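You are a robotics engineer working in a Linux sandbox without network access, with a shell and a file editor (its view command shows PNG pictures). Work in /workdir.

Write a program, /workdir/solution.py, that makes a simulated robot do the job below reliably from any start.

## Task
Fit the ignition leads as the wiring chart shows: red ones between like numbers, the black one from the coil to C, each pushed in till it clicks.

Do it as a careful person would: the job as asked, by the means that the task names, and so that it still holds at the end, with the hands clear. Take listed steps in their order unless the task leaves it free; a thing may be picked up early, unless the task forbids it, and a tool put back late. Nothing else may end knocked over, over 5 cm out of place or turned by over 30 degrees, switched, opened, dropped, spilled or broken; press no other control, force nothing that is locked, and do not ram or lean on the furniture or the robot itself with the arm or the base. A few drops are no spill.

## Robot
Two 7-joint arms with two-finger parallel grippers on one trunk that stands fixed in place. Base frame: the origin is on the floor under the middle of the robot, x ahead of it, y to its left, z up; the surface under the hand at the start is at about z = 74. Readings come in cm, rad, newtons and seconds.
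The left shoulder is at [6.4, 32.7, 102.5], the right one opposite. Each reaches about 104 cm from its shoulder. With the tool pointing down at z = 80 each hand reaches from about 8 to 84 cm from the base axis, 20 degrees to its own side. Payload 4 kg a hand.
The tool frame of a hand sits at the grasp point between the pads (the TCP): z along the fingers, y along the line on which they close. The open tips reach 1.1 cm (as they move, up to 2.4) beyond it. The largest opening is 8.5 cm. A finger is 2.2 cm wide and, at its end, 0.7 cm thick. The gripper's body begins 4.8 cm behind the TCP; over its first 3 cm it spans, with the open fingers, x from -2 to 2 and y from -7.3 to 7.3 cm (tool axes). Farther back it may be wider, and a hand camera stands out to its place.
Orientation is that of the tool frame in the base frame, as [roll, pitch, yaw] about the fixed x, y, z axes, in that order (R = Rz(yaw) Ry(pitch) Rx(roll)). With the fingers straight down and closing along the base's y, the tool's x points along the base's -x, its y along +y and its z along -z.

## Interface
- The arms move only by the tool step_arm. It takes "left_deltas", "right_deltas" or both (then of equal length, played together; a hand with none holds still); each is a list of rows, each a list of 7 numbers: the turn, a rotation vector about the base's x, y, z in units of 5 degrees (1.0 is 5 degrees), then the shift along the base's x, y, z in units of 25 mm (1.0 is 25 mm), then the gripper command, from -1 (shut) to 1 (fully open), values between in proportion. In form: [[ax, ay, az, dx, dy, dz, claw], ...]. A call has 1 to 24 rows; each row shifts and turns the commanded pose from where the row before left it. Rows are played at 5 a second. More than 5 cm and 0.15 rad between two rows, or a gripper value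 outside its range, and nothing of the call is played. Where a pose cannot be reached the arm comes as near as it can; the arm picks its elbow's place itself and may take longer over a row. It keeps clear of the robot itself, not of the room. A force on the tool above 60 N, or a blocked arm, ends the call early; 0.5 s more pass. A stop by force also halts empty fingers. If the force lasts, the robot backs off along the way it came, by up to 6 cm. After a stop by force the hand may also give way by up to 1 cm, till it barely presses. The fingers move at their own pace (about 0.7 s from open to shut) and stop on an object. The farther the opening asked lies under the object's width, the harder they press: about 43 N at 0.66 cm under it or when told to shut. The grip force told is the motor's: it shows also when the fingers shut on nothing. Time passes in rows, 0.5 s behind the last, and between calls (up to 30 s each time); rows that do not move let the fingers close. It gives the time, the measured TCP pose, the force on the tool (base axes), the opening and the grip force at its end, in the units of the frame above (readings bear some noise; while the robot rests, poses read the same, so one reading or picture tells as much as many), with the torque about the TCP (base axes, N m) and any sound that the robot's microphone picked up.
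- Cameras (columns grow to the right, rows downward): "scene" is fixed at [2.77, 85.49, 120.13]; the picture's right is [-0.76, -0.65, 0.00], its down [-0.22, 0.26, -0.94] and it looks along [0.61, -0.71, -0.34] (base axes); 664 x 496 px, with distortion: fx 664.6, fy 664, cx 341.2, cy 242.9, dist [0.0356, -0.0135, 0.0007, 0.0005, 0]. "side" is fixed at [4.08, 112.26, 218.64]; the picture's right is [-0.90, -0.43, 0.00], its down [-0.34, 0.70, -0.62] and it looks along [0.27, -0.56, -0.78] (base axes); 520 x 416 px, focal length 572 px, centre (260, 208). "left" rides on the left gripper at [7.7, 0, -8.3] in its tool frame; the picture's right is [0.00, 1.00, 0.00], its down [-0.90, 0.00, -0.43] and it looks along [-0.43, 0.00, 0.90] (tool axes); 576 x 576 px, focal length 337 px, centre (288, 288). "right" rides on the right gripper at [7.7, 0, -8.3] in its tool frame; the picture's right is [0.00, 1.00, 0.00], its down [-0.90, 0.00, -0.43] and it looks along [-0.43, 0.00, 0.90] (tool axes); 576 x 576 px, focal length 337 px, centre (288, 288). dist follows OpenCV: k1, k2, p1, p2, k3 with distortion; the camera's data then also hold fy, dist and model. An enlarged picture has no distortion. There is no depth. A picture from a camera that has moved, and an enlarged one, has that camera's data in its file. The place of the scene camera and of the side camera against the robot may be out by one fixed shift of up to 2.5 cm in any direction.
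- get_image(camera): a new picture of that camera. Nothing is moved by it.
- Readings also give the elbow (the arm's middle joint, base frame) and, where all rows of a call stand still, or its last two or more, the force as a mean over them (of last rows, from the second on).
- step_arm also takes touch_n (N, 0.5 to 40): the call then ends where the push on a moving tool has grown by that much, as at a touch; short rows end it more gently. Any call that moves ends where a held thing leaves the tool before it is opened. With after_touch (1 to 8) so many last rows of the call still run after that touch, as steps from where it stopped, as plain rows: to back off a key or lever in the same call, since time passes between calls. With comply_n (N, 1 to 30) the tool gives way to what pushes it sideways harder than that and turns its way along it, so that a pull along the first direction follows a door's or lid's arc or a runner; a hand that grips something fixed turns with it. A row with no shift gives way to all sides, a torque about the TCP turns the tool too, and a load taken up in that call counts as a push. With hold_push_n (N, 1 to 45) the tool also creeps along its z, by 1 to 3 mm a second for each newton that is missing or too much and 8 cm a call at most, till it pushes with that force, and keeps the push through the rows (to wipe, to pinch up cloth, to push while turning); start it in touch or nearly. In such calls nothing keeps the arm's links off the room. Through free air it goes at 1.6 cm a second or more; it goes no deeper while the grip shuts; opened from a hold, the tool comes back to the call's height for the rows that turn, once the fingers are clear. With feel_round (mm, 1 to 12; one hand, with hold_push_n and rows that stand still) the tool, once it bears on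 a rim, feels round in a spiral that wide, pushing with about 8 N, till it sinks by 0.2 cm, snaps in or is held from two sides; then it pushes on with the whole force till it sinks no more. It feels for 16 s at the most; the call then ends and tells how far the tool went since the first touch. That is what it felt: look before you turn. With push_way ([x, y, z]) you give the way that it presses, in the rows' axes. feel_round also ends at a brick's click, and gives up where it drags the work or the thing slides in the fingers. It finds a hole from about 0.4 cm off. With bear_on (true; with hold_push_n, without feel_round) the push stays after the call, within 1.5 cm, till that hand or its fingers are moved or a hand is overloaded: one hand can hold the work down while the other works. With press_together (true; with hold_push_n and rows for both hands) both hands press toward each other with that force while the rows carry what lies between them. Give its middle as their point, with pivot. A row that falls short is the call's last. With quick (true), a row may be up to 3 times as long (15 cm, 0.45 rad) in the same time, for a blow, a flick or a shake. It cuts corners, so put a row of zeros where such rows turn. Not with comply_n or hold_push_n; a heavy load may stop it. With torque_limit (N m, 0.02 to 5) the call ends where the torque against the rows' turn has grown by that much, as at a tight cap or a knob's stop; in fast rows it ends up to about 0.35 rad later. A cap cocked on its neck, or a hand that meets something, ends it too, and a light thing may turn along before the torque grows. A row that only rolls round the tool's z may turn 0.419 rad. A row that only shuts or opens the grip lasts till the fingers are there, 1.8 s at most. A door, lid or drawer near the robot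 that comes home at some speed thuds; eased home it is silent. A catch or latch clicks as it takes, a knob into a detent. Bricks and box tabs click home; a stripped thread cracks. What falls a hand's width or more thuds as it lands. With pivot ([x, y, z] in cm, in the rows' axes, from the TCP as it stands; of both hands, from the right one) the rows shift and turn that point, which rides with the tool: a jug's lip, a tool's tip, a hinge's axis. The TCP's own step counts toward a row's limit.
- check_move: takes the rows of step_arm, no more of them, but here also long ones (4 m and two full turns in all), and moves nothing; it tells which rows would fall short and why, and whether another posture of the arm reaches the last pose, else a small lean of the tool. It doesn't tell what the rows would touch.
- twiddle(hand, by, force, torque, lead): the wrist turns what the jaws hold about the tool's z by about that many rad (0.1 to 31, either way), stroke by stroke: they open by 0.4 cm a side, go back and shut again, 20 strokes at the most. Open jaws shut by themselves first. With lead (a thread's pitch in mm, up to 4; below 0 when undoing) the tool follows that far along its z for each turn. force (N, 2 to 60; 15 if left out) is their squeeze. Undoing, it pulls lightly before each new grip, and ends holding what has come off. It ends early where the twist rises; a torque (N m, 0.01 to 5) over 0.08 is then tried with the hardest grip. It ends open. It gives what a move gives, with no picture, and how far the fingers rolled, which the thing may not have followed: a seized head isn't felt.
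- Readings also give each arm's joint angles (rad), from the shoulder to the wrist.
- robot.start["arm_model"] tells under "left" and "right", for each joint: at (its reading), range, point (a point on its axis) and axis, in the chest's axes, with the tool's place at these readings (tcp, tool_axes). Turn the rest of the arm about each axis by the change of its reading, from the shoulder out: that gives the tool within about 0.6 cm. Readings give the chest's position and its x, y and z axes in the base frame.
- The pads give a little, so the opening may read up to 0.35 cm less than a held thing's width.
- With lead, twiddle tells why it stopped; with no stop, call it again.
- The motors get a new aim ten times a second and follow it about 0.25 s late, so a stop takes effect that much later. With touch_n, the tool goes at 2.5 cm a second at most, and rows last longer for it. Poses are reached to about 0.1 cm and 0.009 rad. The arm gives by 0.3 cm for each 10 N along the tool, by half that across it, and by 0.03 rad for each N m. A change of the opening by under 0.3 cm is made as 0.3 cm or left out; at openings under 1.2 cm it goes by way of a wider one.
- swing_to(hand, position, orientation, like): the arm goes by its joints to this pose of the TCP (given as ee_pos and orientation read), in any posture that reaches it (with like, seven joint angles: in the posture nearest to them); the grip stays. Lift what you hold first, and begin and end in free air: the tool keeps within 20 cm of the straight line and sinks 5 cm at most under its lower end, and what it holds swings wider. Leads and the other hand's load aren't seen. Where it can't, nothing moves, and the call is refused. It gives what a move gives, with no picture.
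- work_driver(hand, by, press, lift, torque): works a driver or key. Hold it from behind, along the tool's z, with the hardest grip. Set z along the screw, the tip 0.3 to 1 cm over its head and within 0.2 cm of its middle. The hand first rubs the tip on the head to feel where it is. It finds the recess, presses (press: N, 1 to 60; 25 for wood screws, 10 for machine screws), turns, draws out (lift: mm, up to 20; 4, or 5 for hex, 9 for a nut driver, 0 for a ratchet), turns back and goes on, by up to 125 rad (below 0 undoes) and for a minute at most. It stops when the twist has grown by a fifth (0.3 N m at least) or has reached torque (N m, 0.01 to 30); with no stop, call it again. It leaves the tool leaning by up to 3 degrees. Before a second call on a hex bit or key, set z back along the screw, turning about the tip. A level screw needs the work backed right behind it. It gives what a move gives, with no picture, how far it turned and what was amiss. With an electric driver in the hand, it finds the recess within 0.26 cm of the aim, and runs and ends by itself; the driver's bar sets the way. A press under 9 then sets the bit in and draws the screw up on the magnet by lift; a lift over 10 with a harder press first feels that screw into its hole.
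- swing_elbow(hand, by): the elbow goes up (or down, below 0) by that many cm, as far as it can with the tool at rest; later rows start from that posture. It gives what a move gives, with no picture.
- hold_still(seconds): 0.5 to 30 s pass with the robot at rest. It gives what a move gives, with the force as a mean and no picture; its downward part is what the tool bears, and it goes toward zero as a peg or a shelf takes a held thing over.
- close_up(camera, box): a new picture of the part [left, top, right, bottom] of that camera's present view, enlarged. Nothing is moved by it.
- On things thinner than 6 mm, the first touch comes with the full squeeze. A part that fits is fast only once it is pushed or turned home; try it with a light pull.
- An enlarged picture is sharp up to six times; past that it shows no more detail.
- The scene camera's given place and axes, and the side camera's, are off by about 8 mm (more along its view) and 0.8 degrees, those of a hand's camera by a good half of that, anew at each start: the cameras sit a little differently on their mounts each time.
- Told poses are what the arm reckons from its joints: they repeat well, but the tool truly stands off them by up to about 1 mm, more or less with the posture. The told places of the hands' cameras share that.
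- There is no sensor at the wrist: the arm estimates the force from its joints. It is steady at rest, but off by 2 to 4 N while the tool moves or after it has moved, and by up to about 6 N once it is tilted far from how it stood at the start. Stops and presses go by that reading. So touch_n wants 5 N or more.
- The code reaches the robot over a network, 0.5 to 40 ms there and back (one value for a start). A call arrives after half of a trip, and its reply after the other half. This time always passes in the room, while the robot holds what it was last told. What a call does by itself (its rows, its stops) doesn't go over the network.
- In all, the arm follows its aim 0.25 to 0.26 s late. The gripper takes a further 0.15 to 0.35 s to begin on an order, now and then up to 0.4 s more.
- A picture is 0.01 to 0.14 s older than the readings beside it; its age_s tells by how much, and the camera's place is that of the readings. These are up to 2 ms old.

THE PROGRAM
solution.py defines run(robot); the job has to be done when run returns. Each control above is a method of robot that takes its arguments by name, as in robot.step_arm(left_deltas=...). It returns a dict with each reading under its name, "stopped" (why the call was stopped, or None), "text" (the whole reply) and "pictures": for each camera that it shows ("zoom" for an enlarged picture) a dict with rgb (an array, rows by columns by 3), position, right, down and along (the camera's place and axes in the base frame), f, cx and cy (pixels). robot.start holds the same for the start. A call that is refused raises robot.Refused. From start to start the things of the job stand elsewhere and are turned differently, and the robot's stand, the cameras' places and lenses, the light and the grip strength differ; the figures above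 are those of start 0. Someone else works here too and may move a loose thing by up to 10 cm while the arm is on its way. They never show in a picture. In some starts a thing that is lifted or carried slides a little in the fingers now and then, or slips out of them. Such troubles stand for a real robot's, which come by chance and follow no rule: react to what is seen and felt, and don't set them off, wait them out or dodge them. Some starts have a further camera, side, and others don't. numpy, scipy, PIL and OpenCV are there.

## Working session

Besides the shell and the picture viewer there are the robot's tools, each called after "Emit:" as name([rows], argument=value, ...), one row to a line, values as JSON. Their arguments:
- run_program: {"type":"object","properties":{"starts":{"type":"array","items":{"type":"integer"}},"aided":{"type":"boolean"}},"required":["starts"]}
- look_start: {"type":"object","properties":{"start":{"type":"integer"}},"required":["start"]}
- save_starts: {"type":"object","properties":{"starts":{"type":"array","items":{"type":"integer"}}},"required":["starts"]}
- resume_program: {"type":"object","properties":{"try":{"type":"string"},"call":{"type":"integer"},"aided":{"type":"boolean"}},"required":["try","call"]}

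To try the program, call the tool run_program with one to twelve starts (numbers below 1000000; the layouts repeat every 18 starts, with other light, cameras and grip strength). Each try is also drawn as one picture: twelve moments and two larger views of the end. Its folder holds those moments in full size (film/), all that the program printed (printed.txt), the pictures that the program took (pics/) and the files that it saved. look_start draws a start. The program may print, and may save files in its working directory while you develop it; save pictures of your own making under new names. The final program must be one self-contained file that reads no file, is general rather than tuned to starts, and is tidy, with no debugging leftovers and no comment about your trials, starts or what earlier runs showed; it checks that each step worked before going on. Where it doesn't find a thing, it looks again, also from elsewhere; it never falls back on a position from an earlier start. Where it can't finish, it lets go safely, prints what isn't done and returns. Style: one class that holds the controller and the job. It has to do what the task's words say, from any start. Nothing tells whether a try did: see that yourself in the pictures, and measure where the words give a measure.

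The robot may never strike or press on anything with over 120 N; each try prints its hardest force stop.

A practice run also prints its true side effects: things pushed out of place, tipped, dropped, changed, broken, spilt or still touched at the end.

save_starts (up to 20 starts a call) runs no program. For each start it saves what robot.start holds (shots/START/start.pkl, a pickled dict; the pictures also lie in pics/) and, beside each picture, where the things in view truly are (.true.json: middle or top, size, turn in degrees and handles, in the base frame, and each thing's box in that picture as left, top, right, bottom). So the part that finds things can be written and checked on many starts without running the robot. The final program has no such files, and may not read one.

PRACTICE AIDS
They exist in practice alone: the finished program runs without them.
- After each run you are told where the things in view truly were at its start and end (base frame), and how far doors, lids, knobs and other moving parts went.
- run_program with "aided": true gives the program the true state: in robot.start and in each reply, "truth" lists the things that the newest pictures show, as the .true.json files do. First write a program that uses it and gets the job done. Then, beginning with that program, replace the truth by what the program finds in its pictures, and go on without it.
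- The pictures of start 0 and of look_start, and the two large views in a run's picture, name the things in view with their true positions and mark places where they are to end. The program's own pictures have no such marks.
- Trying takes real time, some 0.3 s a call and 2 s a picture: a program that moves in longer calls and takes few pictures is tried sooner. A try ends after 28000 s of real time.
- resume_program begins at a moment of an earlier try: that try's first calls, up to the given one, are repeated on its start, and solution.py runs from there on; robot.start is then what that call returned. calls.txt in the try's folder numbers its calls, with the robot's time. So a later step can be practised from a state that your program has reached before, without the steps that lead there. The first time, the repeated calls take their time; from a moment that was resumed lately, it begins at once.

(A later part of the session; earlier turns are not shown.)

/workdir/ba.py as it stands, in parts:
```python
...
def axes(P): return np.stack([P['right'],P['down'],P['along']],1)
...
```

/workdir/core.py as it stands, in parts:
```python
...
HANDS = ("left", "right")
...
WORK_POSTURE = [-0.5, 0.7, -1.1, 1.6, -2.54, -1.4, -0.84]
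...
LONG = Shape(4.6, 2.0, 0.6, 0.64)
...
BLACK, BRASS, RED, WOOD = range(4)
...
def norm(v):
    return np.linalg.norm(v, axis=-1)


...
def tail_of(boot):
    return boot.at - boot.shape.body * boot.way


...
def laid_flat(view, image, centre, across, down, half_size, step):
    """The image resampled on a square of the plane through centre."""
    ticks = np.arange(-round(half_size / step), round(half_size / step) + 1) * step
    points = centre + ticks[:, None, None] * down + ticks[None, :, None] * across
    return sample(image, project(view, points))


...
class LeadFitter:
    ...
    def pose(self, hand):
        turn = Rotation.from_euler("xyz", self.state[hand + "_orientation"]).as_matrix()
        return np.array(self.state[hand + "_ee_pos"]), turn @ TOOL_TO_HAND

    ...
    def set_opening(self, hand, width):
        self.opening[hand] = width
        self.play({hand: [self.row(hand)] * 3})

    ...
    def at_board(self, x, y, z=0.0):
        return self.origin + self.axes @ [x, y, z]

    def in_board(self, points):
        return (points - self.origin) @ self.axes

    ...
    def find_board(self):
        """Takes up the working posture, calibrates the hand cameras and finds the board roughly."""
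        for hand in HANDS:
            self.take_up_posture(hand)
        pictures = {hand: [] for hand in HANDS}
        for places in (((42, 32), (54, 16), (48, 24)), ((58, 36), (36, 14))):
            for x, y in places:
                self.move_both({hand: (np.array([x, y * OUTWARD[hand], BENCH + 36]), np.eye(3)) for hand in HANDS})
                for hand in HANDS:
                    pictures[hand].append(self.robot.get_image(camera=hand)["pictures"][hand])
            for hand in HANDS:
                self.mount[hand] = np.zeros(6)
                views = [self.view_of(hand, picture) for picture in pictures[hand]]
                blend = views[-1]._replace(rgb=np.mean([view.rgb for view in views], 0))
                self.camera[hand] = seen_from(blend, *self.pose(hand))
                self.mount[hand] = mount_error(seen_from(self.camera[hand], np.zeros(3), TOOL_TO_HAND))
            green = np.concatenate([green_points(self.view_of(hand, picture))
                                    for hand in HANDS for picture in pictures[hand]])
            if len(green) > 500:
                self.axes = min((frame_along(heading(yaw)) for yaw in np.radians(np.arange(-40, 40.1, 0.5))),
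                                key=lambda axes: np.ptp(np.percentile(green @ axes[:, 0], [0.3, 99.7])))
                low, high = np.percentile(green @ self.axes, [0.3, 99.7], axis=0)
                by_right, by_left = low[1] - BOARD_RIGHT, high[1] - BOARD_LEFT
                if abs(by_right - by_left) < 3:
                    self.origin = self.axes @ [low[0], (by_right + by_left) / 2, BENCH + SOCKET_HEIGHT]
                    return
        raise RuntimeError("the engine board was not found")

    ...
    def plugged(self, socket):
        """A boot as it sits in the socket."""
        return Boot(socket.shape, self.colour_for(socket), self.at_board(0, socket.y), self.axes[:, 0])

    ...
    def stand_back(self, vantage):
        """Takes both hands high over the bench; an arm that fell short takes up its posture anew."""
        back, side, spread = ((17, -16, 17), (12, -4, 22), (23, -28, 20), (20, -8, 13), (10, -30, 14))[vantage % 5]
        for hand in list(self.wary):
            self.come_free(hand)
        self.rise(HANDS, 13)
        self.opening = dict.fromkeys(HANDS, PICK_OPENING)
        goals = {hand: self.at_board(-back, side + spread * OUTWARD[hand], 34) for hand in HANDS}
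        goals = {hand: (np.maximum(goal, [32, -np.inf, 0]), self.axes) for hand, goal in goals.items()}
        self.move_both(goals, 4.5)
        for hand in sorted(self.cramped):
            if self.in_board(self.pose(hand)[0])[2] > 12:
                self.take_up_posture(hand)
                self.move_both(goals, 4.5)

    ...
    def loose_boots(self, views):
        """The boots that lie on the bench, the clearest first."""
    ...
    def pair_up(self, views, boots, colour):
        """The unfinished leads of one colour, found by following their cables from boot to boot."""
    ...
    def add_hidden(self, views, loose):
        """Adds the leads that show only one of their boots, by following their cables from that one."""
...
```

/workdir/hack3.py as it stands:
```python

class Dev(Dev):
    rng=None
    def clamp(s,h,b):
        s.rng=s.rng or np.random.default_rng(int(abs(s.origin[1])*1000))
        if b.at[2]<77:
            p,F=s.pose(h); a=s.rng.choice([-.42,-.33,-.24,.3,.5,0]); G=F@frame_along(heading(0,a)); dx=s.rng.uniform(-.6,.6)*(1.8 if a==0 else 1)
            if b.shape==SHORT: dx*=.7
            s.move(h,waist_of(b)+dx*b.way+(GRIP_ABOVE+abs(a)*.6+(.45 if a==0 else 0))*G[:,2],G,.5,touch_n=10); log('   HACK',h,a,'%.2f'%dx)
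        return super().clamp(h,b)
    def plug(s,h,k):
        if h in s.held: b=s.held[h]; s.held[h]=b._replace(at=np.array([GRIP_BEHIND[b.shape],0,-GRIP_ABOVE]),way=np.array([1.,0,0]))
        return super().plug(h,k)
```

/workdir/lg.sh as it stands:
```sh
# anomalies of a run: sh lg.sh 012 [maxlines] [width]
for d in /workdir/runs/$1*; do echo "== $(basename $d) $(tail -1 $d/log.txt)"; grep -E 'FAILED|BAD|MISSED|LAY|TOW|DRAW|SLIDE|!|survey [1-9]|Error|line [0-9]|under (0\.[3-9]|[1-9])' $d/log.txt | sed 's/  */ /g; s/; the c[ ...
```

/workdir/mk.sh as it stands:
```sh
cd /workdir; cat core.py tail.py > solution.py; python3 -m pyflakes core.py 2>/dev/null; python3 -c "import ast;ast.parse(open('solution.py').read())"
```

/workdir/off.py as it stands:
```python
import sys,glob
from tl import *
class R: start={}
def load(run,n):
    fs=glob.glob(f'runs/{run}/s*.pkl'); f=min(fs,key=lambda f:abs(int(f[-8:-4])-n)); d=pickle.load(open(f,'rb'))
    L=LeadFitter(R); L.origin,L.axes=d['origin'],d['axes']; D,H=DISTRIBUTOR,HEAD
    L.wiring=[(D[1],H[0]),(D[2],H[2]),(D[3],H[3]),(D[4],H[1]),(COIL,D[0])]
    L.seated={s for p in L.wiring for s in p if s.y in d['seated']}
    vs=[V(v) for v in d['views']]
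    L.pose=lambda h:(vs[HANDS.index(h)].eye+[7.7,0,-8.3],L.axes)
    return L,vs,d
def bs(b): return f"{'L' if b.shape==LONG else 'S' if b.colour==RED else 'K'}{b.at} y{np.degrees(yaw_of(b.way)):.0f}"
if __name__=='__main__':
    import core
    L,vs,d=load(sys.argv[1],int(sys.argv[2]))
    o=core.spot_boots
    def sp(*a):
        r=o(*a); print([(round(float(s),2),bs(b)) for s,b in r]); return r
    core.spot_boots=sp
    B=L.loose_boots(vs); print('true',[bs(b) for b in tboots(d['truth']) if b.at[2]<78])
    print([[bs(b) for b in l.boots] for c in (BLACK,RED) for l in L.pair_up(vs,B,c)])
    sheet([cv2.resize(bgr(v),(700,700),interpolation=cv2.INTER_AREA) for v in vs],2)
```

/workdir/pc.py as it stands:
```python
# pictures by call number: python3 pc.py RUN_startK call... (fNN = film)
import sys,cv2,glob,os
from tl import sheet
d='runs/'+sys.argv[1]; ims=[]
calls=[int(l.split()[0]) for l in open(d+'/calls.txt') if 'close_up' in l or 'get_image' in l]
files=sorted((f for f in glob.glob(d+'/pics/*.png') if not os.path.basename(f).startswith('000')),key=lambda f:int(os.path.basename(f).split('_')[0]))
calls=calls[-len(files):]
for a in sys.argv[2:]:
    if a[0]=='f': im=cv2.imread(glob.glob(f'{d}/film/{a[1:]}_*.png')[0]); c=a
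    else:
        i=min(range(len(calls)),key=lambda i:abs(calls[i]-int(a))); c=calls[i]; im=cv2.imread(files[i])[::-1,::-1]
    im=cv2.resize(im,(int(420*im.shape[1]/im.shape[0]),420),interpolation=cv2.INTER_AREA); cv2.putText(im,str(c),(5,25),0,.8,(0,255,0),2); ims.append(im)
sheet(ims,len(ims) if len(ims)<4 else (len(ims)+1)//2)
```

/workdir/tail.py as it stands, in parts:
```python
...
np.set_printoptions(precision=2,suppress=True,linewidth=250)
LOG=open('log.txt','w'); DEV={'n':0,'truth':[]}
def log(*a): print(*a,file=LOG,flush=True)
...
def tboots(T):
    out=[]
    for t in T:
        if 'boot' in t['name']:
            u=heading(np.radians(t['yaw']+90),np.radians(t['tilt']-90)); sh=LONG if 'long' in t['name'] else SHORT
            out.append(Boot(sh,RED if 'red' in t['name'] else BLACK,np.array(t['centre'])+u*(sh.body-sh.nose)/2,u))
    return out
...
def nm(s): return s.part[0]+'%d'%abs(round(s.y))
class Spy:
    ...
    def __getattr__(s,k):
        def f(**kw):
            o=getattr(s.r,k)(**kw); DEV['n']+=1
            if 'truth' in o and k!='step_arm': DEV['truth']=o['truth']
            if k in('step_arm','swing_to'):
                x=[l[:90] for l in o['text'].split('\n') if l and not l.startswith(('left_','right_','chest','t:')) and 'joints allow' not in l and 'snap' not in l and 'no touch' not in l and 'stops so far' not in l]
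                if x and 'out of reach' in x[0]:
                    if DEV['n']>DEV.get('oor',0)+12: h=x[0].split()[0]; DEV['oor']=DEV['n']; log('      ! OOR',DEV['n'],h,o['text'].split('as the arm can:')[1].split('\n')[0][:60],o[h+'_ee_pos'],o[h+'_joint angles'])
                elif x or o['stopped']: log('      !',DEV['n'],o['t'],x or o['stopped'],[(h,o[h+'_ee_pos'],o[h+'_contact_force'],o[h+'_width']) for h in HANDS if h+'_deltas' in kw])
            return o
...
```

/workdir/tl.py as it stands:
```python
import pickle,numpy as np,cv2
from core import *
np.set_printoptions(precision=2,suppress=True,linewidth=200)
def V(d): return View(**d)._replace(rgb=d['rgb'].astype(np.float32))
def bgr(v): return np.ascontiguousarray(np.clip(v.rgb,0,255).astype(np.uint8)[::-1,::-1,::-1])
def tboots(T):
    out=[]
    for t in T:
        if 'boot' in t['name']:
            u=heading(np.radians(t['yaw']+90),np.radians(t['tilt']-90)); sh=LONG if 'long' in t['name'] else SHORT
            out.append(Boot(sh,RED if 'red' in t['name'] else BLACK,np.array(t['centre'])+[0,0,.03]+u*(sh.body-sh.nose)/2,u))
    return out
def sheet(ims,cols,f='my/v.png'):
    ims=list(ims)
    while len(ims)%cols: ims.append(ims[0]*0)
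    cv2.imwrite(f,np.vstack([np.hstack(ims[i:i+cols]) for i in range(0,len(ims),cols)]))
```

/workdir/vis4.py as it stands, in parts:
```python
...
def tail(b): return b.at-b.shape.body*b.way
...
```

```bash
cd /workdir && python3 - <<'E'
s=open('/workdir/core.py').read()
def rep(a,b):
    global s
    assert s.count(a)==1,(s.count(a),a)
    s=s.replace(a,b)
rep('''        for hand in sorted(self.cramped):
            if self.in_board(self.pose(hand)[0])[2] > 12:
''','''        for hand in HANDS:
            flipped = self.state[hand + "_joint angles"][5] * WORK_POSTURE[5] < 0
            if (flipped or hand in self.cramped) and self.in_board(self.pose(hand)[0])[2] > 12:
''')
rep("an arm that fell short takes up its posture anew","an arm that has lost its posture takes it up anew")
open('/workdir/core.py','w').write(s)
t=open('/workdir/tail.py').read()
t=t.replace("            if k in('step_arm','swing_to'):\n","            if k in('step_arm','swing_to'):\n                print(DEV['n'],o['t'],*[v for h in HANDS for v in o[h+'_ee_pos']+o[h+'_orientation']+o[h+'_joint angles']],file=JL,flush=True)\n",1)
t=t.replace("LOG=open('log.txt','w');","LOG=open('log.txt','w'); JL=open('joints.txt','w');")
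open('/workdir/tail.py','w').write(t)
E
sh mk.sh; cat hack3.py >> solution.py
```

```text
(no output)
```

Emit:
run_program(starts=[206], aided=true)

```text
start 206: the program ran to its end; ended at 774 s after 727 calls; force stops 0; side effects: none; picture: runs/031_start206/film.png
truly, at the start (base frame, cm): coil lead middle [45.4, 46.1, 74.4]; short black lead boot middle [56.2, 46.9, 74.8], turned -117.0 degrees; short black lead boot middle [51.2, 36.9, 74.8], turned -117.0 degrees; plug lead middle [34.9, 29.7, 74.4]; short red lead boot middle [47.7, 30.2, 74.8], turned -112.0 degrees; long red lead boot middle [43.1, 20.0, 74.8], turned -112.0 degrees; plug lead middle [40.8, 15.4, 74.7]; short red lead boot middle [52.0, 20.4, 74.8], turned -87.0 degrees; long red lead boot middle [52.1, 9.2, 74.8], turned -87.0 degrees; plug lead middle [43.0, -6.4, 74.4]; short red lead boot middle [54.7, -0.9, 74.8], turned -89.0 degrees; long red lead boot middle [54.3, -12.1, 74.8], turned -89.0 degrees; plug lead middle [45.0, -26.4, 74.4]; short red lead boot middle [54.5, -17.7, 74.8], turned -72.0 degrees; long red lead boot middle [57.6, -28.5, 74.8], turned -72.0 degrees
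truly, at the end (base frame, cm): coil lead middle [49.4, 32.1, 78.2]; short black lead boot middle [58.6, 37.5, 79.0], turned -90.0 degrees; short black lead boot middle [58.6, 26.8, 79.0], turned -90.0 degrees; plug lead middle [47.5, 15.5, 76.7]; short red lead boot middle [58.6, 23.8, 79.0], turned -91.0 degrees; long red lead boot middle [58.1, 6.5, 78.9], turned -90.0 degrees; plug lead middle [48.8, 8.1, 78.0]; short red lead boot middle [58.6, 20.8, 79.0], turned -88.0 degrees; long red lead boot middle [58.2, -5.4, 79.0], turned -91.0 degrees; plug lead middle [47.1, 8.0, 77.6]; short red lead boot middle [58.6, 14.8, 79.0], turned -89.0 degrees; long red lead boot middle [58.2, 0.5, 79.0], turned -91.0 degrees; plug lead middle [49.4, 3.4, 78.7]; short red lead boot middle [58.6, 17.8, 79.0], turned -88.0 degrees; long red lead boot middle [58.2, -11.4, 79.0], turned -91.0 degrees; wiring chart middle [90.0, 4.2, 87.3], turned -89.0 degrees
```

```bash
cd /workdir && grep -hE 'OOR|POST|END|TOW|LAY|Error' runs/031*/log.txt | sed 's/  */ /g' | cut -c1-200 | head -24; python3 - <<'E'
import numpy as np
np.set_printoptions(precision=2,suppress=True,linewidth=200)
J=np.loadtxt('/workdir/runs/031_start206/joints.txt')
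for o in (2,15):
    print(J[2:,o+6:o+13].min(0),J[2:,o+6:o+13].max(0))
    for i in np.nonzero(J[2:-1,o+11]*J[3:,o+11]<0)[0][:1]+2:
        for k in range(i-2,i+4): print(J[k,:2],J[k,o:o+13])
E
```

```text
 [81 t100] LAY right [53.57 0.59 86.06] L[54.5 -9.18 74.85] y-0 p0
 ! OOR 319 right row 2 (row 2: joint 4 at its end (1 is at the shoulder); sh [55.51, 6.52, 80.84] [0.579, 1.496, -1.632, 0.017, -1.758, -1.974, -0.656]
 ! OOR 334 right row 1 (row 1: joint 4 at its end (1 is at the shoulder); sh [56.93, 6.06, 80.56] [0.539, 1.497, -1.644, 0.066, -1.754, -1.939, -0.668]
 ! OOR 347 right row 2 (row 2: joint 4 at its end (1 is at the shoulder); sh [55.31, 6.6, 80.87] [0.569, 1.497, -1.625, 0.044, -1.773, -1.974, -0.675]
 ! OOR 362 right row 1 (row 1: joint 4 at its end (1 is at the shoulder); sh [56.94, 5.97, 80.98] [0.541, 1.491, -1.634, 0.056, -1.765, -1.946, -0.663]
 ! OOR 377 right row 2 (row 2: joint 4 at its end (1 is at the shoulder); sh [55.35, 6.54, 80.69] [0.574, 1.499, -1.618, 0.03, -1.777, -1.974, -0.665]
 ! OOR 392 right row 1 (row 1: joint 4 at its end (1 is at the shoulder); sh [56.94, 6.04, 80.63] [0.541, 1.496, -1.63, 0.056, -1.768, -1.941, -0.661]
 [403 t422] LAY right [52.23 5.39 85.99] L[43.56 17.84 74.85] y46 p0
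 [413 t447] ! POSTURE right [-0.02 0.7 -1.51 1.15 -2.4 -1.85 -1.23] [-0.97 0.39 -1.41 1.54 -2.76 -1.54 -0.44]
 ! OOR 458 right row 2 (row 2: joint 4 at its end (1 is at the shoulder); sh [57.94, 6.48, 81.83] [0.562, 1.456, -0.885, 0.033, -2.449, -1.92, -0.634]
 [489 t539] ! POSTURE right [ 0.01 0.58 -1.26 1.16 -2.57 -1.75 -1.1 ] [-0.97 0.48 -1.54 1.53 -2.66 -1.59 -0.56]
 [558 t605] LAY left [54.79 37.56 86.1 ] K[53.6 40.82 74.85] y23 p0
 ! OOR 628 left row 5 (row 5: joint 4 at its end (1 is at the shoulder); sh [54.33, -17.83, 81.32] [0.749, 1.466, -2.321, 0.019, -1.021, -1.78, -1.1]
 [693 t746] ! POSTURE left [-0.75 0.7 -1.83 1.43 -2.43 -1.84 -0.92] [-0.96 0.38 -1.4 1.54 -2.77 -1.54 -0.44]
[727 t774] END seated 10 proven 10
[-1.18  0.28 -2.32  0.02 -2.88 -1.96 -2.59] [ 0.75  1.62 -0.11  2.29 -0.91 -0.25 -0.09]
[-1.18  0.38 -1.89  0.02 -2.82 -2.04 -2.25] [ 0.77  1.52 -0.17  1.98 -1.51 -0.54 -0.3 ]
```

```bash
cd /workdir && cp core.py core_031.py && cat > hack5.py <<'E'

class Dev(Dev):
    lost=set()
    def line_up(s,h,k):
        if k not in s.lost and any(k in p and s.seated&set(p) for p in s.wiring):
            s.lost.add(k); log('   HACK drop',nm(k)); s.set_opening(h,2.6); s.set_opening(h,0); s.held.pop(h,None); return None
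        return super().line_up(h,k)
E
cat > rec.sh <<'E'
# compact recovery history: sh rec.sh RUN
for d in /workdir/runs/$1*; do echo "== $(basename $d)"; awk '/HACK drop/{printf "\n drop %s:",$3} /survey/{c=$1; if($4>0) printf " v%s",$4} /TOW/{printf " T%s",substr(c,2)} /FAILED/{printf " F%s",substr(c,2)} /pick .* OK/{printf " p"} /LAY/{printf " LAY"} /BAD/{printf " BAD"} /MISSED/{printf " MISS"} /push ok/{printf " +"} /POSTURE/{printf " POST"} /UNPLUG/{printf " UNPLUG"} /left the tool/{printf " slip"} /Error/{printf " ERR"} /END/{print "\n",$0}' $d/log.txt; done
E
sh mk.sh; cat hack5.py >> solution.py
```

```text
(no output)
```

Emit:
run_program(starts=[205,202,207,208], aided=true)

```text
start 205: the program ran to its end; ended at 1256 s after 1135 calls; force stops 0; side effects: none; picture: runs/032_start205/film.png
truly, at the start (base frame, cm): coil lead middle [47.8, 26.2, 74.4]; short black lead boot middle [56.0, 33.2, 74.8], turned -81.0 degrees; short black lead boot middle [57.8, 22.1, 74.8], turned -81.0 degrees; plug lead middle [40.1, 8.8, 74.4]; short red lead boot middle [51.1, 15.5, 74.8], turned -83.0 degrees; long red lead boot middle [52.0, 4.4, 74.8], turned -83.0 degrees; plug lead middle [48.5, 6.0, 74.6]; short red lead boot middle [60.6, 10.4, 74.8], turned -94.0 degrees; long red lead boot middle [59.4, -0.6, 74.8], turned -94.0 degrees; plug lead middle [40.3, -14.6, 74.6]; short red lead boot middle [50.0, -6.5, 74.8], turned -75.0 degrees; long red lead boot middle [52.8, -16.8, 74.8], turned -73.0 degrees; plug lead middle [47.3, -18.2, 74.4]; short red lead boot middle [58.8, -12.5, 74.8], turned -88.0 degrees; long red lead boot middle [58.8, -23.7, 74.8], turned -88.0 degrees
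truly, at the end (base frame, cm): coil lead middle [54.4, 27.2, 78.1]; short black lead boot middle [63.6, 32.5, 79.0], turned -90.0 degrees; short black lead boot middle [63.6, 21.9, 79.0], turned -92.0 degrees; plug lead middle [52.6, 10.4, 76.6]; short red lead boot middle [63.6, 18.8, 79.0], turned -90.0 degrees; long red lead boot middle [63.2, 1.5, 79.0], turned -91.0 degrees; plug lead middle [52.2, 2.8, 77.0]; short red lead boot middle [63.6, 9.8, 79.0], turned -89.0 degrees; long red lead boot middle [63.1, -4.5, 79.0], turned -90.0 degrees; plug lead middle [54.7, -1.3, 77.9]; short red lead boot middle [63.6, 12.8, 79.0], turned -88.0 degrees; long red lead boot middle [63.1, -16.4, 79.0], turned -91.0 degrees; plug lead middle [54.8, 1.5, 78.5]; short red lead boot middle [63.5, 15.8, 79.0], turned -87.0 degrees; long red lead boot middle [62.5, -15.6, 80.6], turned -137.0 degrees; wiring chart middle [92.5, -0.6, 87.3], turned -92.0 degrees
Not done: no boot is home in the head socket at y = -32 cm on the board.

start 202: the program ran to its end; ended at 1192 s after 1107 calls; force stops 0; side effects: none; picture: runs/032_start202/film.png
truly, at the start (base frame, cm): coil lead middle [33.8, 37.7, 74.4]; short black lead boot middle [42.6, 43.8, 74.8], turned -86.0 degrees; short black lead boot middle [43.3, 32.7, 74.8], turned -86.0 degrees; plug lead middle [26.4, 7.0, 74.5]; short red lead boot middle [34.7, 16.6, 74.8], turned -63.0 degrees; long red lead boot middle [38.0, 8.7, 74.9], turned -51.0 degrees; plug lead middle [37.2, 7.5, 74.4]; short red lead boot middle [49.9, 9.4, 74.8], turned -107.0 degrees; long red lead boot middle [46.4, -1.3, 74.8], turned -105.0 degrees; plug lead middle [37.4, -13.2, 74.4]; short red lead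 boot middle [49.0, -7.6, 74.8], turned -89.0 degrees; long red lead boot middle [48.8, -18.8, 74.8], turned -89.0 degrees; plug lead middle [41.0, -28.1, 74.4]; short red lead boot middle [53.9, -27.2, 74.8], turned -110.0 degrees; long red lead boot middle [49.6, -37.5, 74.8], turned -110.0 degrees
truly, at the end (base frame, cm): coil lead middle [44.4, 27.3, 78.1]; short black lead boot middle [53.6, 32.5, 79.0], turned -90.0 degrees; short black lead boot middle [53.6, 21.9, 79.0], turned -92.0 degrees; plug lead middle [42.4, 10.6, 77.0]; short red lead boot middle [53.6, 18.8, 79.0], turned -89.0 degrees; long red lead boot middle [53.2, 1.5, 78.9], turned -91.0 degrees; plug lead middle [42.3, 2.8, 76.6]; short red lead boot middle [53.6, 9.8, 79.0], turned -91.0 degrees; long red lead boot middle [53.1, -4.5, 79.0], turned -91.0 degrees; plug lead middle [43.7, 2.8, 77.8]; short red lead boot middle [53.6, 15.8, 79.0], turned -88.0 degrees; long red lead boot middle [53.2, -10.4, 79.0], turned -91.0 degrees; plug lead middle [44.5, -1.9, 78.3]; short red lead boot middle [53.6, 12.8, 79.0], turned -88.0 degrees; long red lead boot middle [53.2, -16.4, 79.0], turned -91.0 degrees; wiring chart middle [84.3, 5.8, 87.3], turned -85.0 degrees

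start 207: the program ran to its end; ended at 1634 s after 1378 calls; force stops 0; side effects: none; picture: runs/032_start207/film.png
truly, at the start (base frame, cm): coil lead middle [38.5, 24.9, 74.4]; short black lead boot middle [46.3, 32.3, 74.8], turned -78.0 degrees; short black lead boot middle [48.7, 21.4, 74.8], turned -77.0 degrees; plug lead middle [37.2, 11.0, 74.4]; short red lead boot middle [49.9, 12.8, 74.8], turned -107.0 degrees; long red lead boot middle [46.3, 2.2, 74.8], turned -107.0 degrees; plug lead middle [32.8, -11.0, 74.4]; short red lead boot middle [44.1, -4.7, 74.8], turned -85.0 degrees; long red lead boot middle [44.5, -15.9, 74.8], turned -85.0 degrees; plug lead middle [37.2, -26.7, 74.4]; short red lead boot middle [48.9, -22.5, 74.8], turned -97.0 degrees; long red lead boot middle [48.5, -33.6, 74.8], turned -97.0 degrees; plug lead middle [33.3, -31.7, 74.6]; short red lead boot middle [45.7, -29.7, 74.8], turned -104.0 degrees; long red lead boot middle [43.4, -38.5, 74.8], turned -97.0 degrees
truly, at the end (base frame, cm): coil lead middle [44.4, 12.1, 78.2]; short black lead boot middle [53.6, 17.5, 79.0], turned -90.0 degrees; short black lead boot middle [53.6, 6.8, 79.0], turned -90.0 degrees; plug lead middle [42.1, -12.6, 78.1]; short red lead boot middle [53.6, -5.2, 79.0], turned -89.0 degrees; long red lead boot middle [53.2, -19.5, 79.0], turned -90.0 degrees; plug lead middle [43.1, -7.1, 77.1]; short red lead boot middle [53.6, 3.8, 79.0], turned -88.0 degrees; long red lead boot middle [53.2, -13.5, 78.9], turned -90.0 degrees; plug lead middle [44.7, -16.9, 78.0]; short red lead boot middle [53.6, -2.3, 79.0], turned -87.0 degrees; long red lead boot middle [53.2, -31.4, 79.0], turned -91.0 degrees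; plug lead middle [43.8, -11.5, 77.8]; short red lead boot middle [53.6, 0.8, 79.0], turned -88.0 degrees; long red lead boot middle [53.2, -25.4, 79.0], turned -92.0 degrees; wiring chart middle [84.7, -3.3, 87.3], turned -87.0 degrees

start 208: the program ran to its end; ended at 651 s after 656 calls; force stops 0; side effects: none; picture: runs/032_start208/film.png
truly, at the start (base frame, cm): coil lead middle [43.1, 44.2, 74.4]; short black lead boot middle [53.9, 44.1, 74.8], turned -122.0 degrees; short black lead boot middle [47.9, 34.6, 74.8], turned -122.0 degrees; plug lead middle [35.4, 19.2, 74.4]; short red lead boot middle [47.8, 22.7, 74.8], turned -99.0 degrees; long red lead boot middle [45.6, 11.7, 74.8], turned -99.0 degrees; plug lead middle [33.5, -3.1, 74.5]; short red lead boot middle [42.8, 6.4, 74.8], turned -69.0 degrees; long red lead boot middle [46.0, -5.9, 75.0], turned -73.0 degrees; plug lead middle [34.2, -5.4, 74.7]; short red lead boot middle [45.6, -10.8, 74.8], turned -141.0 degrees; long red lead boot middle [37.3, -17.9, 74.9], turned -138.0 degrees; plug lead middle [30.1, -35.6, 74.4]; short red lead boot middle [39.6, -26.9, 74.8], turned -72.0 degrees; long red lead boot middle [42.6, -37.8, 74.8], turned -72.0 degrees
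truly, at the end (base frame, cm): coil lead middle [44.4, 22.1, 78.1]; short black lead boot middle [53.6, 27.5, 79.0], turned -90.0 degrees; short black lead boot middle [53.6, 16.8, 79.0], turned -90.0 degrees; plug lead middle [42.1, -2.2, 77.5]; short red lead boot middle [53.6, 4.8, 79.0], turned -90.0 degrees; long red lead boot middle [53.2, -9.5, 79.0], turned -91.0 degrees; plug lead middle [44.6, -6.7, 77.5]; short red lead boot middle [53.6, 7.8, 79.0], turned -88.0 degrees; long red lead boot middle [53.1, -21.4, 79.0], turned -91.0 degrees; plug lead middle [42.5, 5.3, 77.0]; short red lead boot middle [53.6, 13.8, 79.0], turned -90.0 degrees; long red lead boot middle [53.2, -3.5, 79.0], turned -91.0 degrees; plug lead middle [43.7, -2.2, 78.3]; short red lead boot middle [53.6, 10.8, 79.0], turned -89.0 degrees; long red lead boot middle [53.2, -15.5, 79.0], turned -90.0 degrees; wiring chart middle [82.5, -8.0, 87.3], turned -90.0 degrees
```

```bash
cd /workdir && sh rec.sh 032
```

```text
== 032_start202
 p + p
 drop c11: p + p p +
 drop h20: p + p p +
 drop h32: T299 F324 T351 p + p p +
 drop h26: F486 T513 T536 p + p LAY p p +
 drop h38: v1 v2 T703 v1 v2 F745 v1 v2 T781 v1 v2 T821 v1 v2 slip F859 v1 v2 T895 slip T918 F941 T964 F987 T1011 p + BAD
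 [1107 t1192] END seated 10 proven 10
== 032_start205
 p + p
 drop c11: p + p p +
 drop h26: p + p p +
 drop h20: p slip p + p LAY p p +
 drop h38: T452 F473 T495 p + p p +
 drop h32: T623 F642 v1 T673 v1 F702 v1 T732 v1 F761 v1 T787 v1 T816 v1 F845 v1 T876 v1 T905 F925 v1 T951 v1 F980 v1 F1011 v1 F1037 v1 T1068 v1 F1097 v1 T1123
 [1135 t1256] END seated 9 proven 0
== 032_start207
 p LAY p LAY p p +
 drop h20: p + p LAY p p +
 drop h32: T271 p + p p +
 drop h38: v1 T414 F436 F458 T480 T504 F527 T554 F577 T604 F627 T650 F673 T696 F719 T742 F765 T788 F811 T838 T860 T883 F907 T934 F956 T983 F1007 T1034 p + p p +
 drop h26: T1175 p + p + p
 drop c11: p +
 [1378 t1634] END seated 10 proven 10
== 032_start208
 p p +
 drop h38: p LAY p LAY p p +
 drop h20: p + p + p p +
 drop h26: p + p + p
 drop c11: p + p p +
 drop h32: T558 p +
 [656 t651] END seated 10 proven 10
```

```bash
cd /workdir; cat sv.py; cat > sw.py <<'E'
# right-camera survey crops: python3 sw.py RUN_startK:call,call ...
import sys
from off import *
ims=[]
for a in sys.argv[1:]:
    run,cs=a.split(':')
    for c in cs.split(','):
        L,vs,d=load(run,int(c)); v=vs[1]
        im=laid_flat(v,v.rgb,L.at_board(-10,-21,-3),-L.axes[:,1],-L.axes[:,0],27,.17)[80:250]
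        im=np.clip(im[...,::-1],0,255).astype(np.uint8).copy(); cv2.putText(im,run[-3:]+':'+c,(5,160),0,.6,(0,255,0),2); ims.append(im)
sheet(ims,4)
E
python3 sw.py 032_start205:623,642,673,1123 032_start202:703,781,895,941 032_start207:414,458,504,554,650,742,838,1034
```

```text
import sys,glob,cv2,numpy as np
from tl import sheet
ims=[]
for a in sys.argv[1:]:
    if 'start' in a: fs=sorted(glob.glob('runs/'+a+'/s*.jpg')); continue
    f=min(fs,key=lambda f:abs(int(f[-8:-4])-int(a))); ims.append(cv2.resize(cv2.imread(f),None,fx=.62,fy=.62,interpolation=cv2.INTER_AREA))
sheet(ims,2)
```

View /workdir/my/v.png

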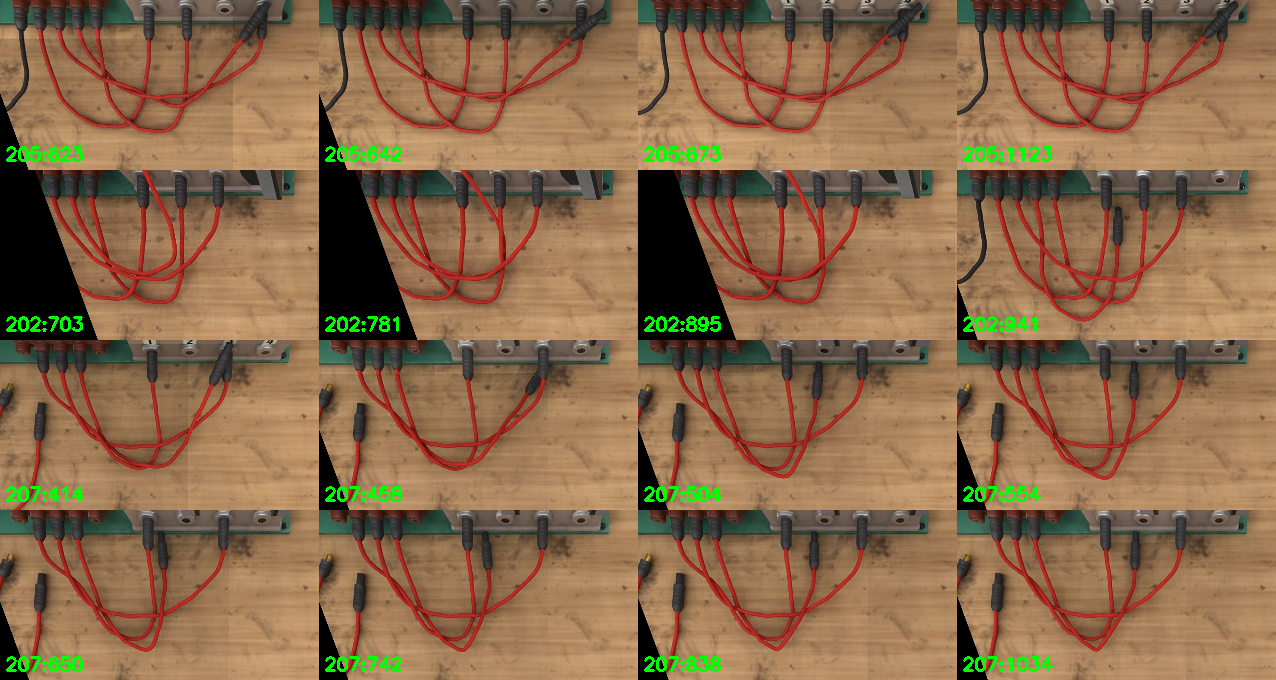

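```bash
cd /workdir && f() { sed -E 's/  */ /g; s/; the c[a-z ]*//; s/stopped in row [0-9]* //; s/the force on the tool changed by as much as was asked[; a-z]*/touch/; s/ 74.85//g; s/ J \[.*//; s/\(right hand\): //; s/\(.right., //' | grep -v 'survey\|FREE' | cut -c1-175; }; awk '/^\[527 t.*survey/,/^\[650 t.*survey/' runs/032_start207/log.txt | f; echo; awk '/^\[1034 t.*survey/,/push ok/' runs/032_start207/log.txt | f; echo; awk '/^\[623 t.*survey/,/^\[787 t.*survey/' runs/032_start205/log.txt | f
```

```text
[527 t600] plan d9 h38 S[54.53 -2.24 79.01] y-0 p0 L[ 53.24 -17. 74.86] y0 p0 crowd [2.05 2. ] under 0.0
 ! 539 618.4 ['touch'] [[48.54, -17.42, 77.01], [-2.9, -1.0, 6.1], 2.62)]
 [539 t618] SLIDE 4 False crowd 2.0
 [545 t632] pick right FAILED L[ 52.78 -17.18 74.88] y-0 p-6 [0.95, 0.95] w 8.5 0.0 z 96.04 true L[ 52.78 -17.17 74.84] y6 p-7
[554 t634] plan d9 h38 S[54.53 -2.24 79.01] y-0 p0 L[ 53.24 -17. 74.86] y0 p0 crowd [2.05 2. ] under 0.0
 [554 t634] TOW L[ 53.24 -17. 74.86] y0 p0 2
[577 t666] plan d9 h38 S[54.53 -2.24 79.01] y-0 p0 L[ 52.02 -17.44 74.86] y-8 p0 crowd [2.05 2. ] under 0.0
 ! 589 682.7 ['touch'] [[48.35, -17.36, 77.01], [-2.5, -1.4, 5.4], 2.69)]
 [589 t683] SLIDE 4 False crowd 2.0
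 [595 t697] pick right FAILED L[ 52.79 -17.54 74.88] y-3 p-6 [0.88, 0.94] w 8.5 0.1 z 96.1 true L[ 52.79 -17.43 74.84] y3 p-7
[604 t698] plan d9 h38 S[54.53 -2.24 79.01] y-0 p0 L[ 52.02 -17.44 74.86] y-8 p0 crowd [2.05 2. ] under 0.0
 [604 t698] TOW L[ 52.02 -17.44 74.86] y-8 p0 4
 ! 612 715.0 ['(left hand): touch'] [('left', [32.86, -14.03, 79.75], [5.2, 1.3, -0.7], 0.56)]
[627 t730] plan d9 h38 S[54.53 -2.24 79.01] y-0 p0 L[ 52.02 -14.36 74.86] y7 p0 crowd [2.05 3. ] under 0.0
 ! 635 743.6 ['touch'] [[49.06, -16.32, 78.45], [0.1, -4.0, 1.6], 2.69)]
 ! 638 747.4 ['touch'] [[49.14, -15.5, 81.51], [-0.4, -1.6, 2.7], 2.8)]
 [641 t757] pick right FAILED L[ 52.76 -14.55 74.88] y5 p-4 [0.86] w 8.5 0.0 z 96.04 true L[ 52.78 -14.52 74.79] y8 p-5

[1034 t1265] plan d9 h38 S[54.53 -2.24 79.01] y-0 p0 L[ 52.84 -17.2 74.86] y0 p0 crowd [2.05 2. ] under 0.0
 [1034 t1265] TOW L[ 52.84 -17.2 74.86] y0 p0 16
[1056 t1296] plan d9 h38 S[54.53 -2.24 79.01] y-0 p0 L[ 52.82 -19.04 74.86] y-8 p0 crowd [2.2 0.84] under 0.0
 [1068 t1315] SLIDE 4 True crowd 1.2
 [1070 t1316] pick right OK L[ 52.75 -18.79 74.87] y-7 p-6 [0.9, 0.9] w 1.65 29.7 z 77.0 true L[ 52.69 -18.61 74.76] y4 p-6
 [1075 t1324] grip ok L[ 1.83 0. -2.14] y-0 p-6 -> L[ 1.87 0.04 -2.11] y-1 p-14 [0.72] true L[ 1.56 0.67 -2.57] y33 p-18
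 [1077 t1325] grip ok L[ 1.87 0.04 -2.11] y-1 p-14 -> L[ 1.8 0.04 -2.53] y-0 p-19 [0.7, 0.96] true L[ 1.71 0.36 -2.49] y16 p-19
 [1079 t1326] grip ok L[ 1.8 0.04 -2.53] y-0 p-19 -> L[ 1.8 0.05 -2.53] y-0 p-19 [1.0] true L[ 1.78 0.19 -2.59] y4 p-20
 [1098 t1341] push ok hole [ 0.03 -38.25 0.07] maxF 31 end [ 2.08 -0.01 -0.14] [1.6 0. 0. ] -0.0:1 0.3:1 0.3:5 0.3:9 0.8:7 0.8:10 1.3:5 1.4:6 1.5:10 1.5:14 1.5:18 1.5:21 1.6:2

[623 t690] plan d6 h32 S[64.53 15.84 79. ] y-0 p0 L[ 64.5 -20.1] y-45 p0 crowd [2. 2.] under 0.0
 [623 t690] TOW L[ 64.5 -20.1] y-45 p0 0
[642 t716] plan d6 h32 S[64.53 15.84 79. ] y-0 p0 L[ 65.32 -19.46] y-53 p0 crowd [2. 2.] under 0.0
 ! 649 729.7 ['touch'] [[60.11, -20.95, 78.9], [-0.3, -2.6, 3.2], 2.72)]
 ! 652 733.7 ['touch'] [[61.18, -19.73, 81.89], [-0.7, -1.0, 2.0], 2.72)]
 [655 t742] pick right FAILED L[ 63.21 -18.45] y-57 p1 [0.34] w 8.51 0.0 z 96.25 true L[ 64.5 -16.42 79.02] y-1 p1
[673 t750] plan d6 h32 S[64.53 15.84 79. ] y-0 p0 L[ 65.86 -17.52] y-38 p0 crowd [2. 2.] under 0.0
 [673 t750] TOW L[ 65.86 -17.52] y-38 p0 0
[702 t783] plan d6 h32 S[64.53 15.84 79. ] y-0 p0 L[ 65.66 -17.32] y-38 p0 crowd [2. 2.] under 0.0
 ! 708 797.0 ['touch'] [[62.66, -16.31, 83.46], [0.2, -0.3, 2.6], 2.69)]
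 [714 t807] pick right FAILED L[ 64.49 -16.42 78.16] y-0 p-7 [0.42, 0.46, 0.4, 0.41, 0.41, 0.65, 0.48] w 8.48 0.1 z 95.93 true L[ 64.4 -16.52 78.92] y-1 p1
[732 t815] plan d6 h32 S[64.53 15.84 79. ] y-0 p0 L[ 65.66 -17.32] y-38 p0 crowd [2.01 2. ] under 0.0
 [732 t815] TOW L[ 65.66 -17.32] y-38 p0 2
[761 t850] plan d6 h32 S[64.53 15.84 79. ] y-0 p0 L[ 65.66 -17.32] y-38 p0 crowd [2.01 2. ] under 0.0
 [768 t862] pick right FAILED None [0.29, 0.21, 0.25, 0.29, 0.31, 0.27, 0.32] w 2.69 0.1 z 89.94 true L[ 64.4 -16.52 79.02] y-1 p1
```

```bash
cd /workdir && ls runs/032_start207/pics | wc -l; python3 pc.py 032_start207 531 534 584 f09
```

```text
998Traceback (most recent call last):
  File "/workdir/pc.py", line 13, in <module>
    sheet(ims,len(ims) if len(ims)<4 else (len(ims)+1)//2)
    ~~~~~^^^^^^^^^^^^^^^^^^^^^^^^^^^^^^^^^^^^^^^^^^^^^^^^^
  File "/workdir/tl.py", line 16, in sheet
    cv2.imwrite(f,np.vstack([np.hstack(ims[i:i+cols]) for i in range(0,len(ims),cols)]))
                  ~~~~~~~~~^^^^^^^^^^^^^^^^^^^^^^^^^^^^^^^^^^^^^^^^^^^^^^^^^^^^^^^^^^^^
    return _nx.concatenate(arrs, 0, dtype=dtype, casting=casting)
           ~~~~~~~~~~~~~~~^^^^^^^^^^^^^^^^^^^^^^^^^^^^^^^^^^^^^^^
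ValueError: all the input array dimensions except for the concatenation axis must match exactly, but along dimension 1, the array at index 0 has size 840 and the array at index 1 has size 1092
```

View /workdir/my/v.png

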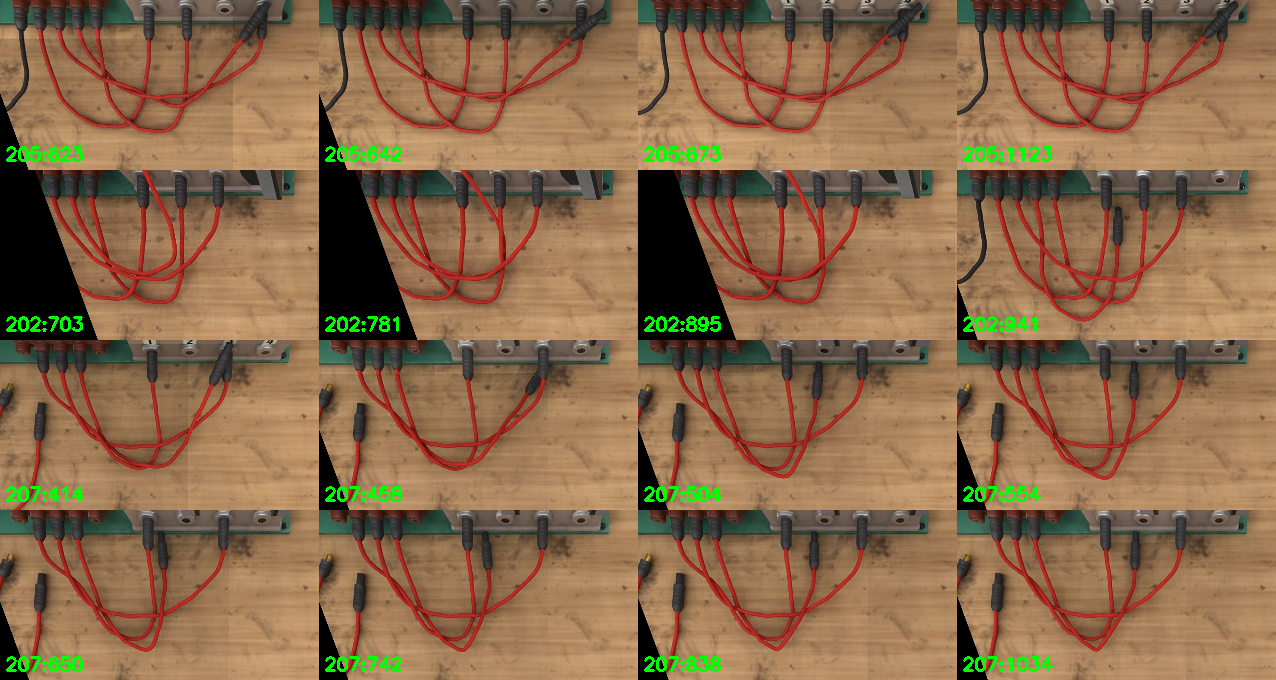

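```bash
cd /workdir && cat > /tmp/t1.py <<'E'
import sys; sys.path.insert(0,'/workdir')
from off import *
for run,n in [('032_start205',623),('032_start205',673),('032_start205',905),('032_start202',703),('032_start202',781),('032_start207',414),('032_start207',554)]:
    L,vs,d=load(run,n); B=L.loose_boots(vs); L.leads=[l for c in (BLACK,RED) for l in L.pair_up(vs,B,c)]; k=len(L.leads); L.add_hidden(vs,B)
    T=[b for b in tboots(d['truth']) if b.shape==LONG and min(norm(b.at-L.plugged(s).at) for s in L.seated)>.6]
    print(run,n,'true',[bs(b)+str(tail_of(b)) for b in T][-2:],'hidden' if len(L.leads)>k else '')
    for l in L.leads:
        if l.sockets: print('   ',bs(l.boots[1]),*l.path[::-1][[0,10,20,35,50]].round(1))
E
python3 /tmp/t1.py; awk '$1>=674&&$1<=682{print $1,$16,$17,$18}' runs/032_start205/joints.txt | tr '\n' '|'
```

```text
032_start205 623 true ['L[ 62.79 -15.83  80.59] y-40[ 59.29 -12.89  80.03]'] 
    L[ 64.5  -20.1   74.85] y-45 [ 60.8 -16.6  74.7] [ 59.5 -15.7  74.4] [ 58.1 -14.4  74.3] [ 55.7 -11.9  75.1] [53.1 -8.7 76.8]
032_start205 673 true ['L[ 63.33 -17.09  80.72] y-50[ 60.38 -13.58  80.4 ]'] 
    L[ 65.86 -17.52  74.85] y-38 [ 61.9 -14.1  74.9] [ 60.6 -12.9  74.9] [ 59.3 -11.5  74.9] [57.1 -9.5 74.9] [54.8 -7.7 75.3]
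032_start205 905 true ['L[ 63.38 -16.65  80.77] y-47[ 60.26 -13.3   80.29]'] 
    L[ 65.66 -17.12  74.85] y-38 [ 61.9 -14.   74.7] [ 60.6 -12.8  74.7] [ 59.2 -11.4  74.7] [57.1 -9.5 74.7] [54.7 -7.7 74.7]
032_start202 703 true ['L[58.68  0.67 87.26] y8[54.51  0.08 85.39]'] hidden
    L[59.83 -7.31 74.85] y-10 [52.9 -4.9 78. ] [50.9 -4.4 78.5] [48.9 -4.4 78.9] [46.3 -4.5 78.8] [43.9 -4.  78.4]
032_start202 781 true ['L[56.16  0.83 86.55] y19[52.78 -0.33 83.65]'] hidden
    L[58.69 -3.55 74.85] y20 [52.2 -3.7 77.8] [50.3 -4.1 78.2] [48.4 -4.1 78.5] [45.7 -4.3 78.5] [43.2 -4.1 78.2]
032_start207 414 true ['L[45.7   6.39 74.83] y-5[41.11  6.79 74.83]', 'L[ 53.12 -24.82  80.76] y-29[ 49.16 -22.62  79.96]'] 
    L[ 54.26 -26.12  74.86] y-38 [ 50.1 -23.1  74.5] [ 48.6 -22.2  74.5] [ 46.9 -21.3  74.5] [ 44.2 -20.1  74.5] [ 42.3 -18.   74.5]
032_start207 554 true ['L[45.7   6.39 74.83] y-5[41.11  6.79 74.83]', 'L[ 52.78 -17.17  74.87] y6[ 48.24 -17.64  75.43]'] 
    L[ 53.24 -17.    74.86] y0 [ 48.  -17.   75.8] [ 46.2 -17.1  76.1] [ 44.1 -17.   76.6] [ 41.1 -16.4  77.7] [ 38.2 -15.8  78.4]
674 60.1 -12.31 89.49|675 60.03 -12.45 83.84|676 60.1 -12.44 78.29|677 60.13 -12.42 76.75|678 60.0 -12.41 76.58|679 60.12 -12.11 76.55|680 60.02 -12.38 79.38|681 60.05 -12.49 79.61|682 60.04 -12.54 84.51|
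```

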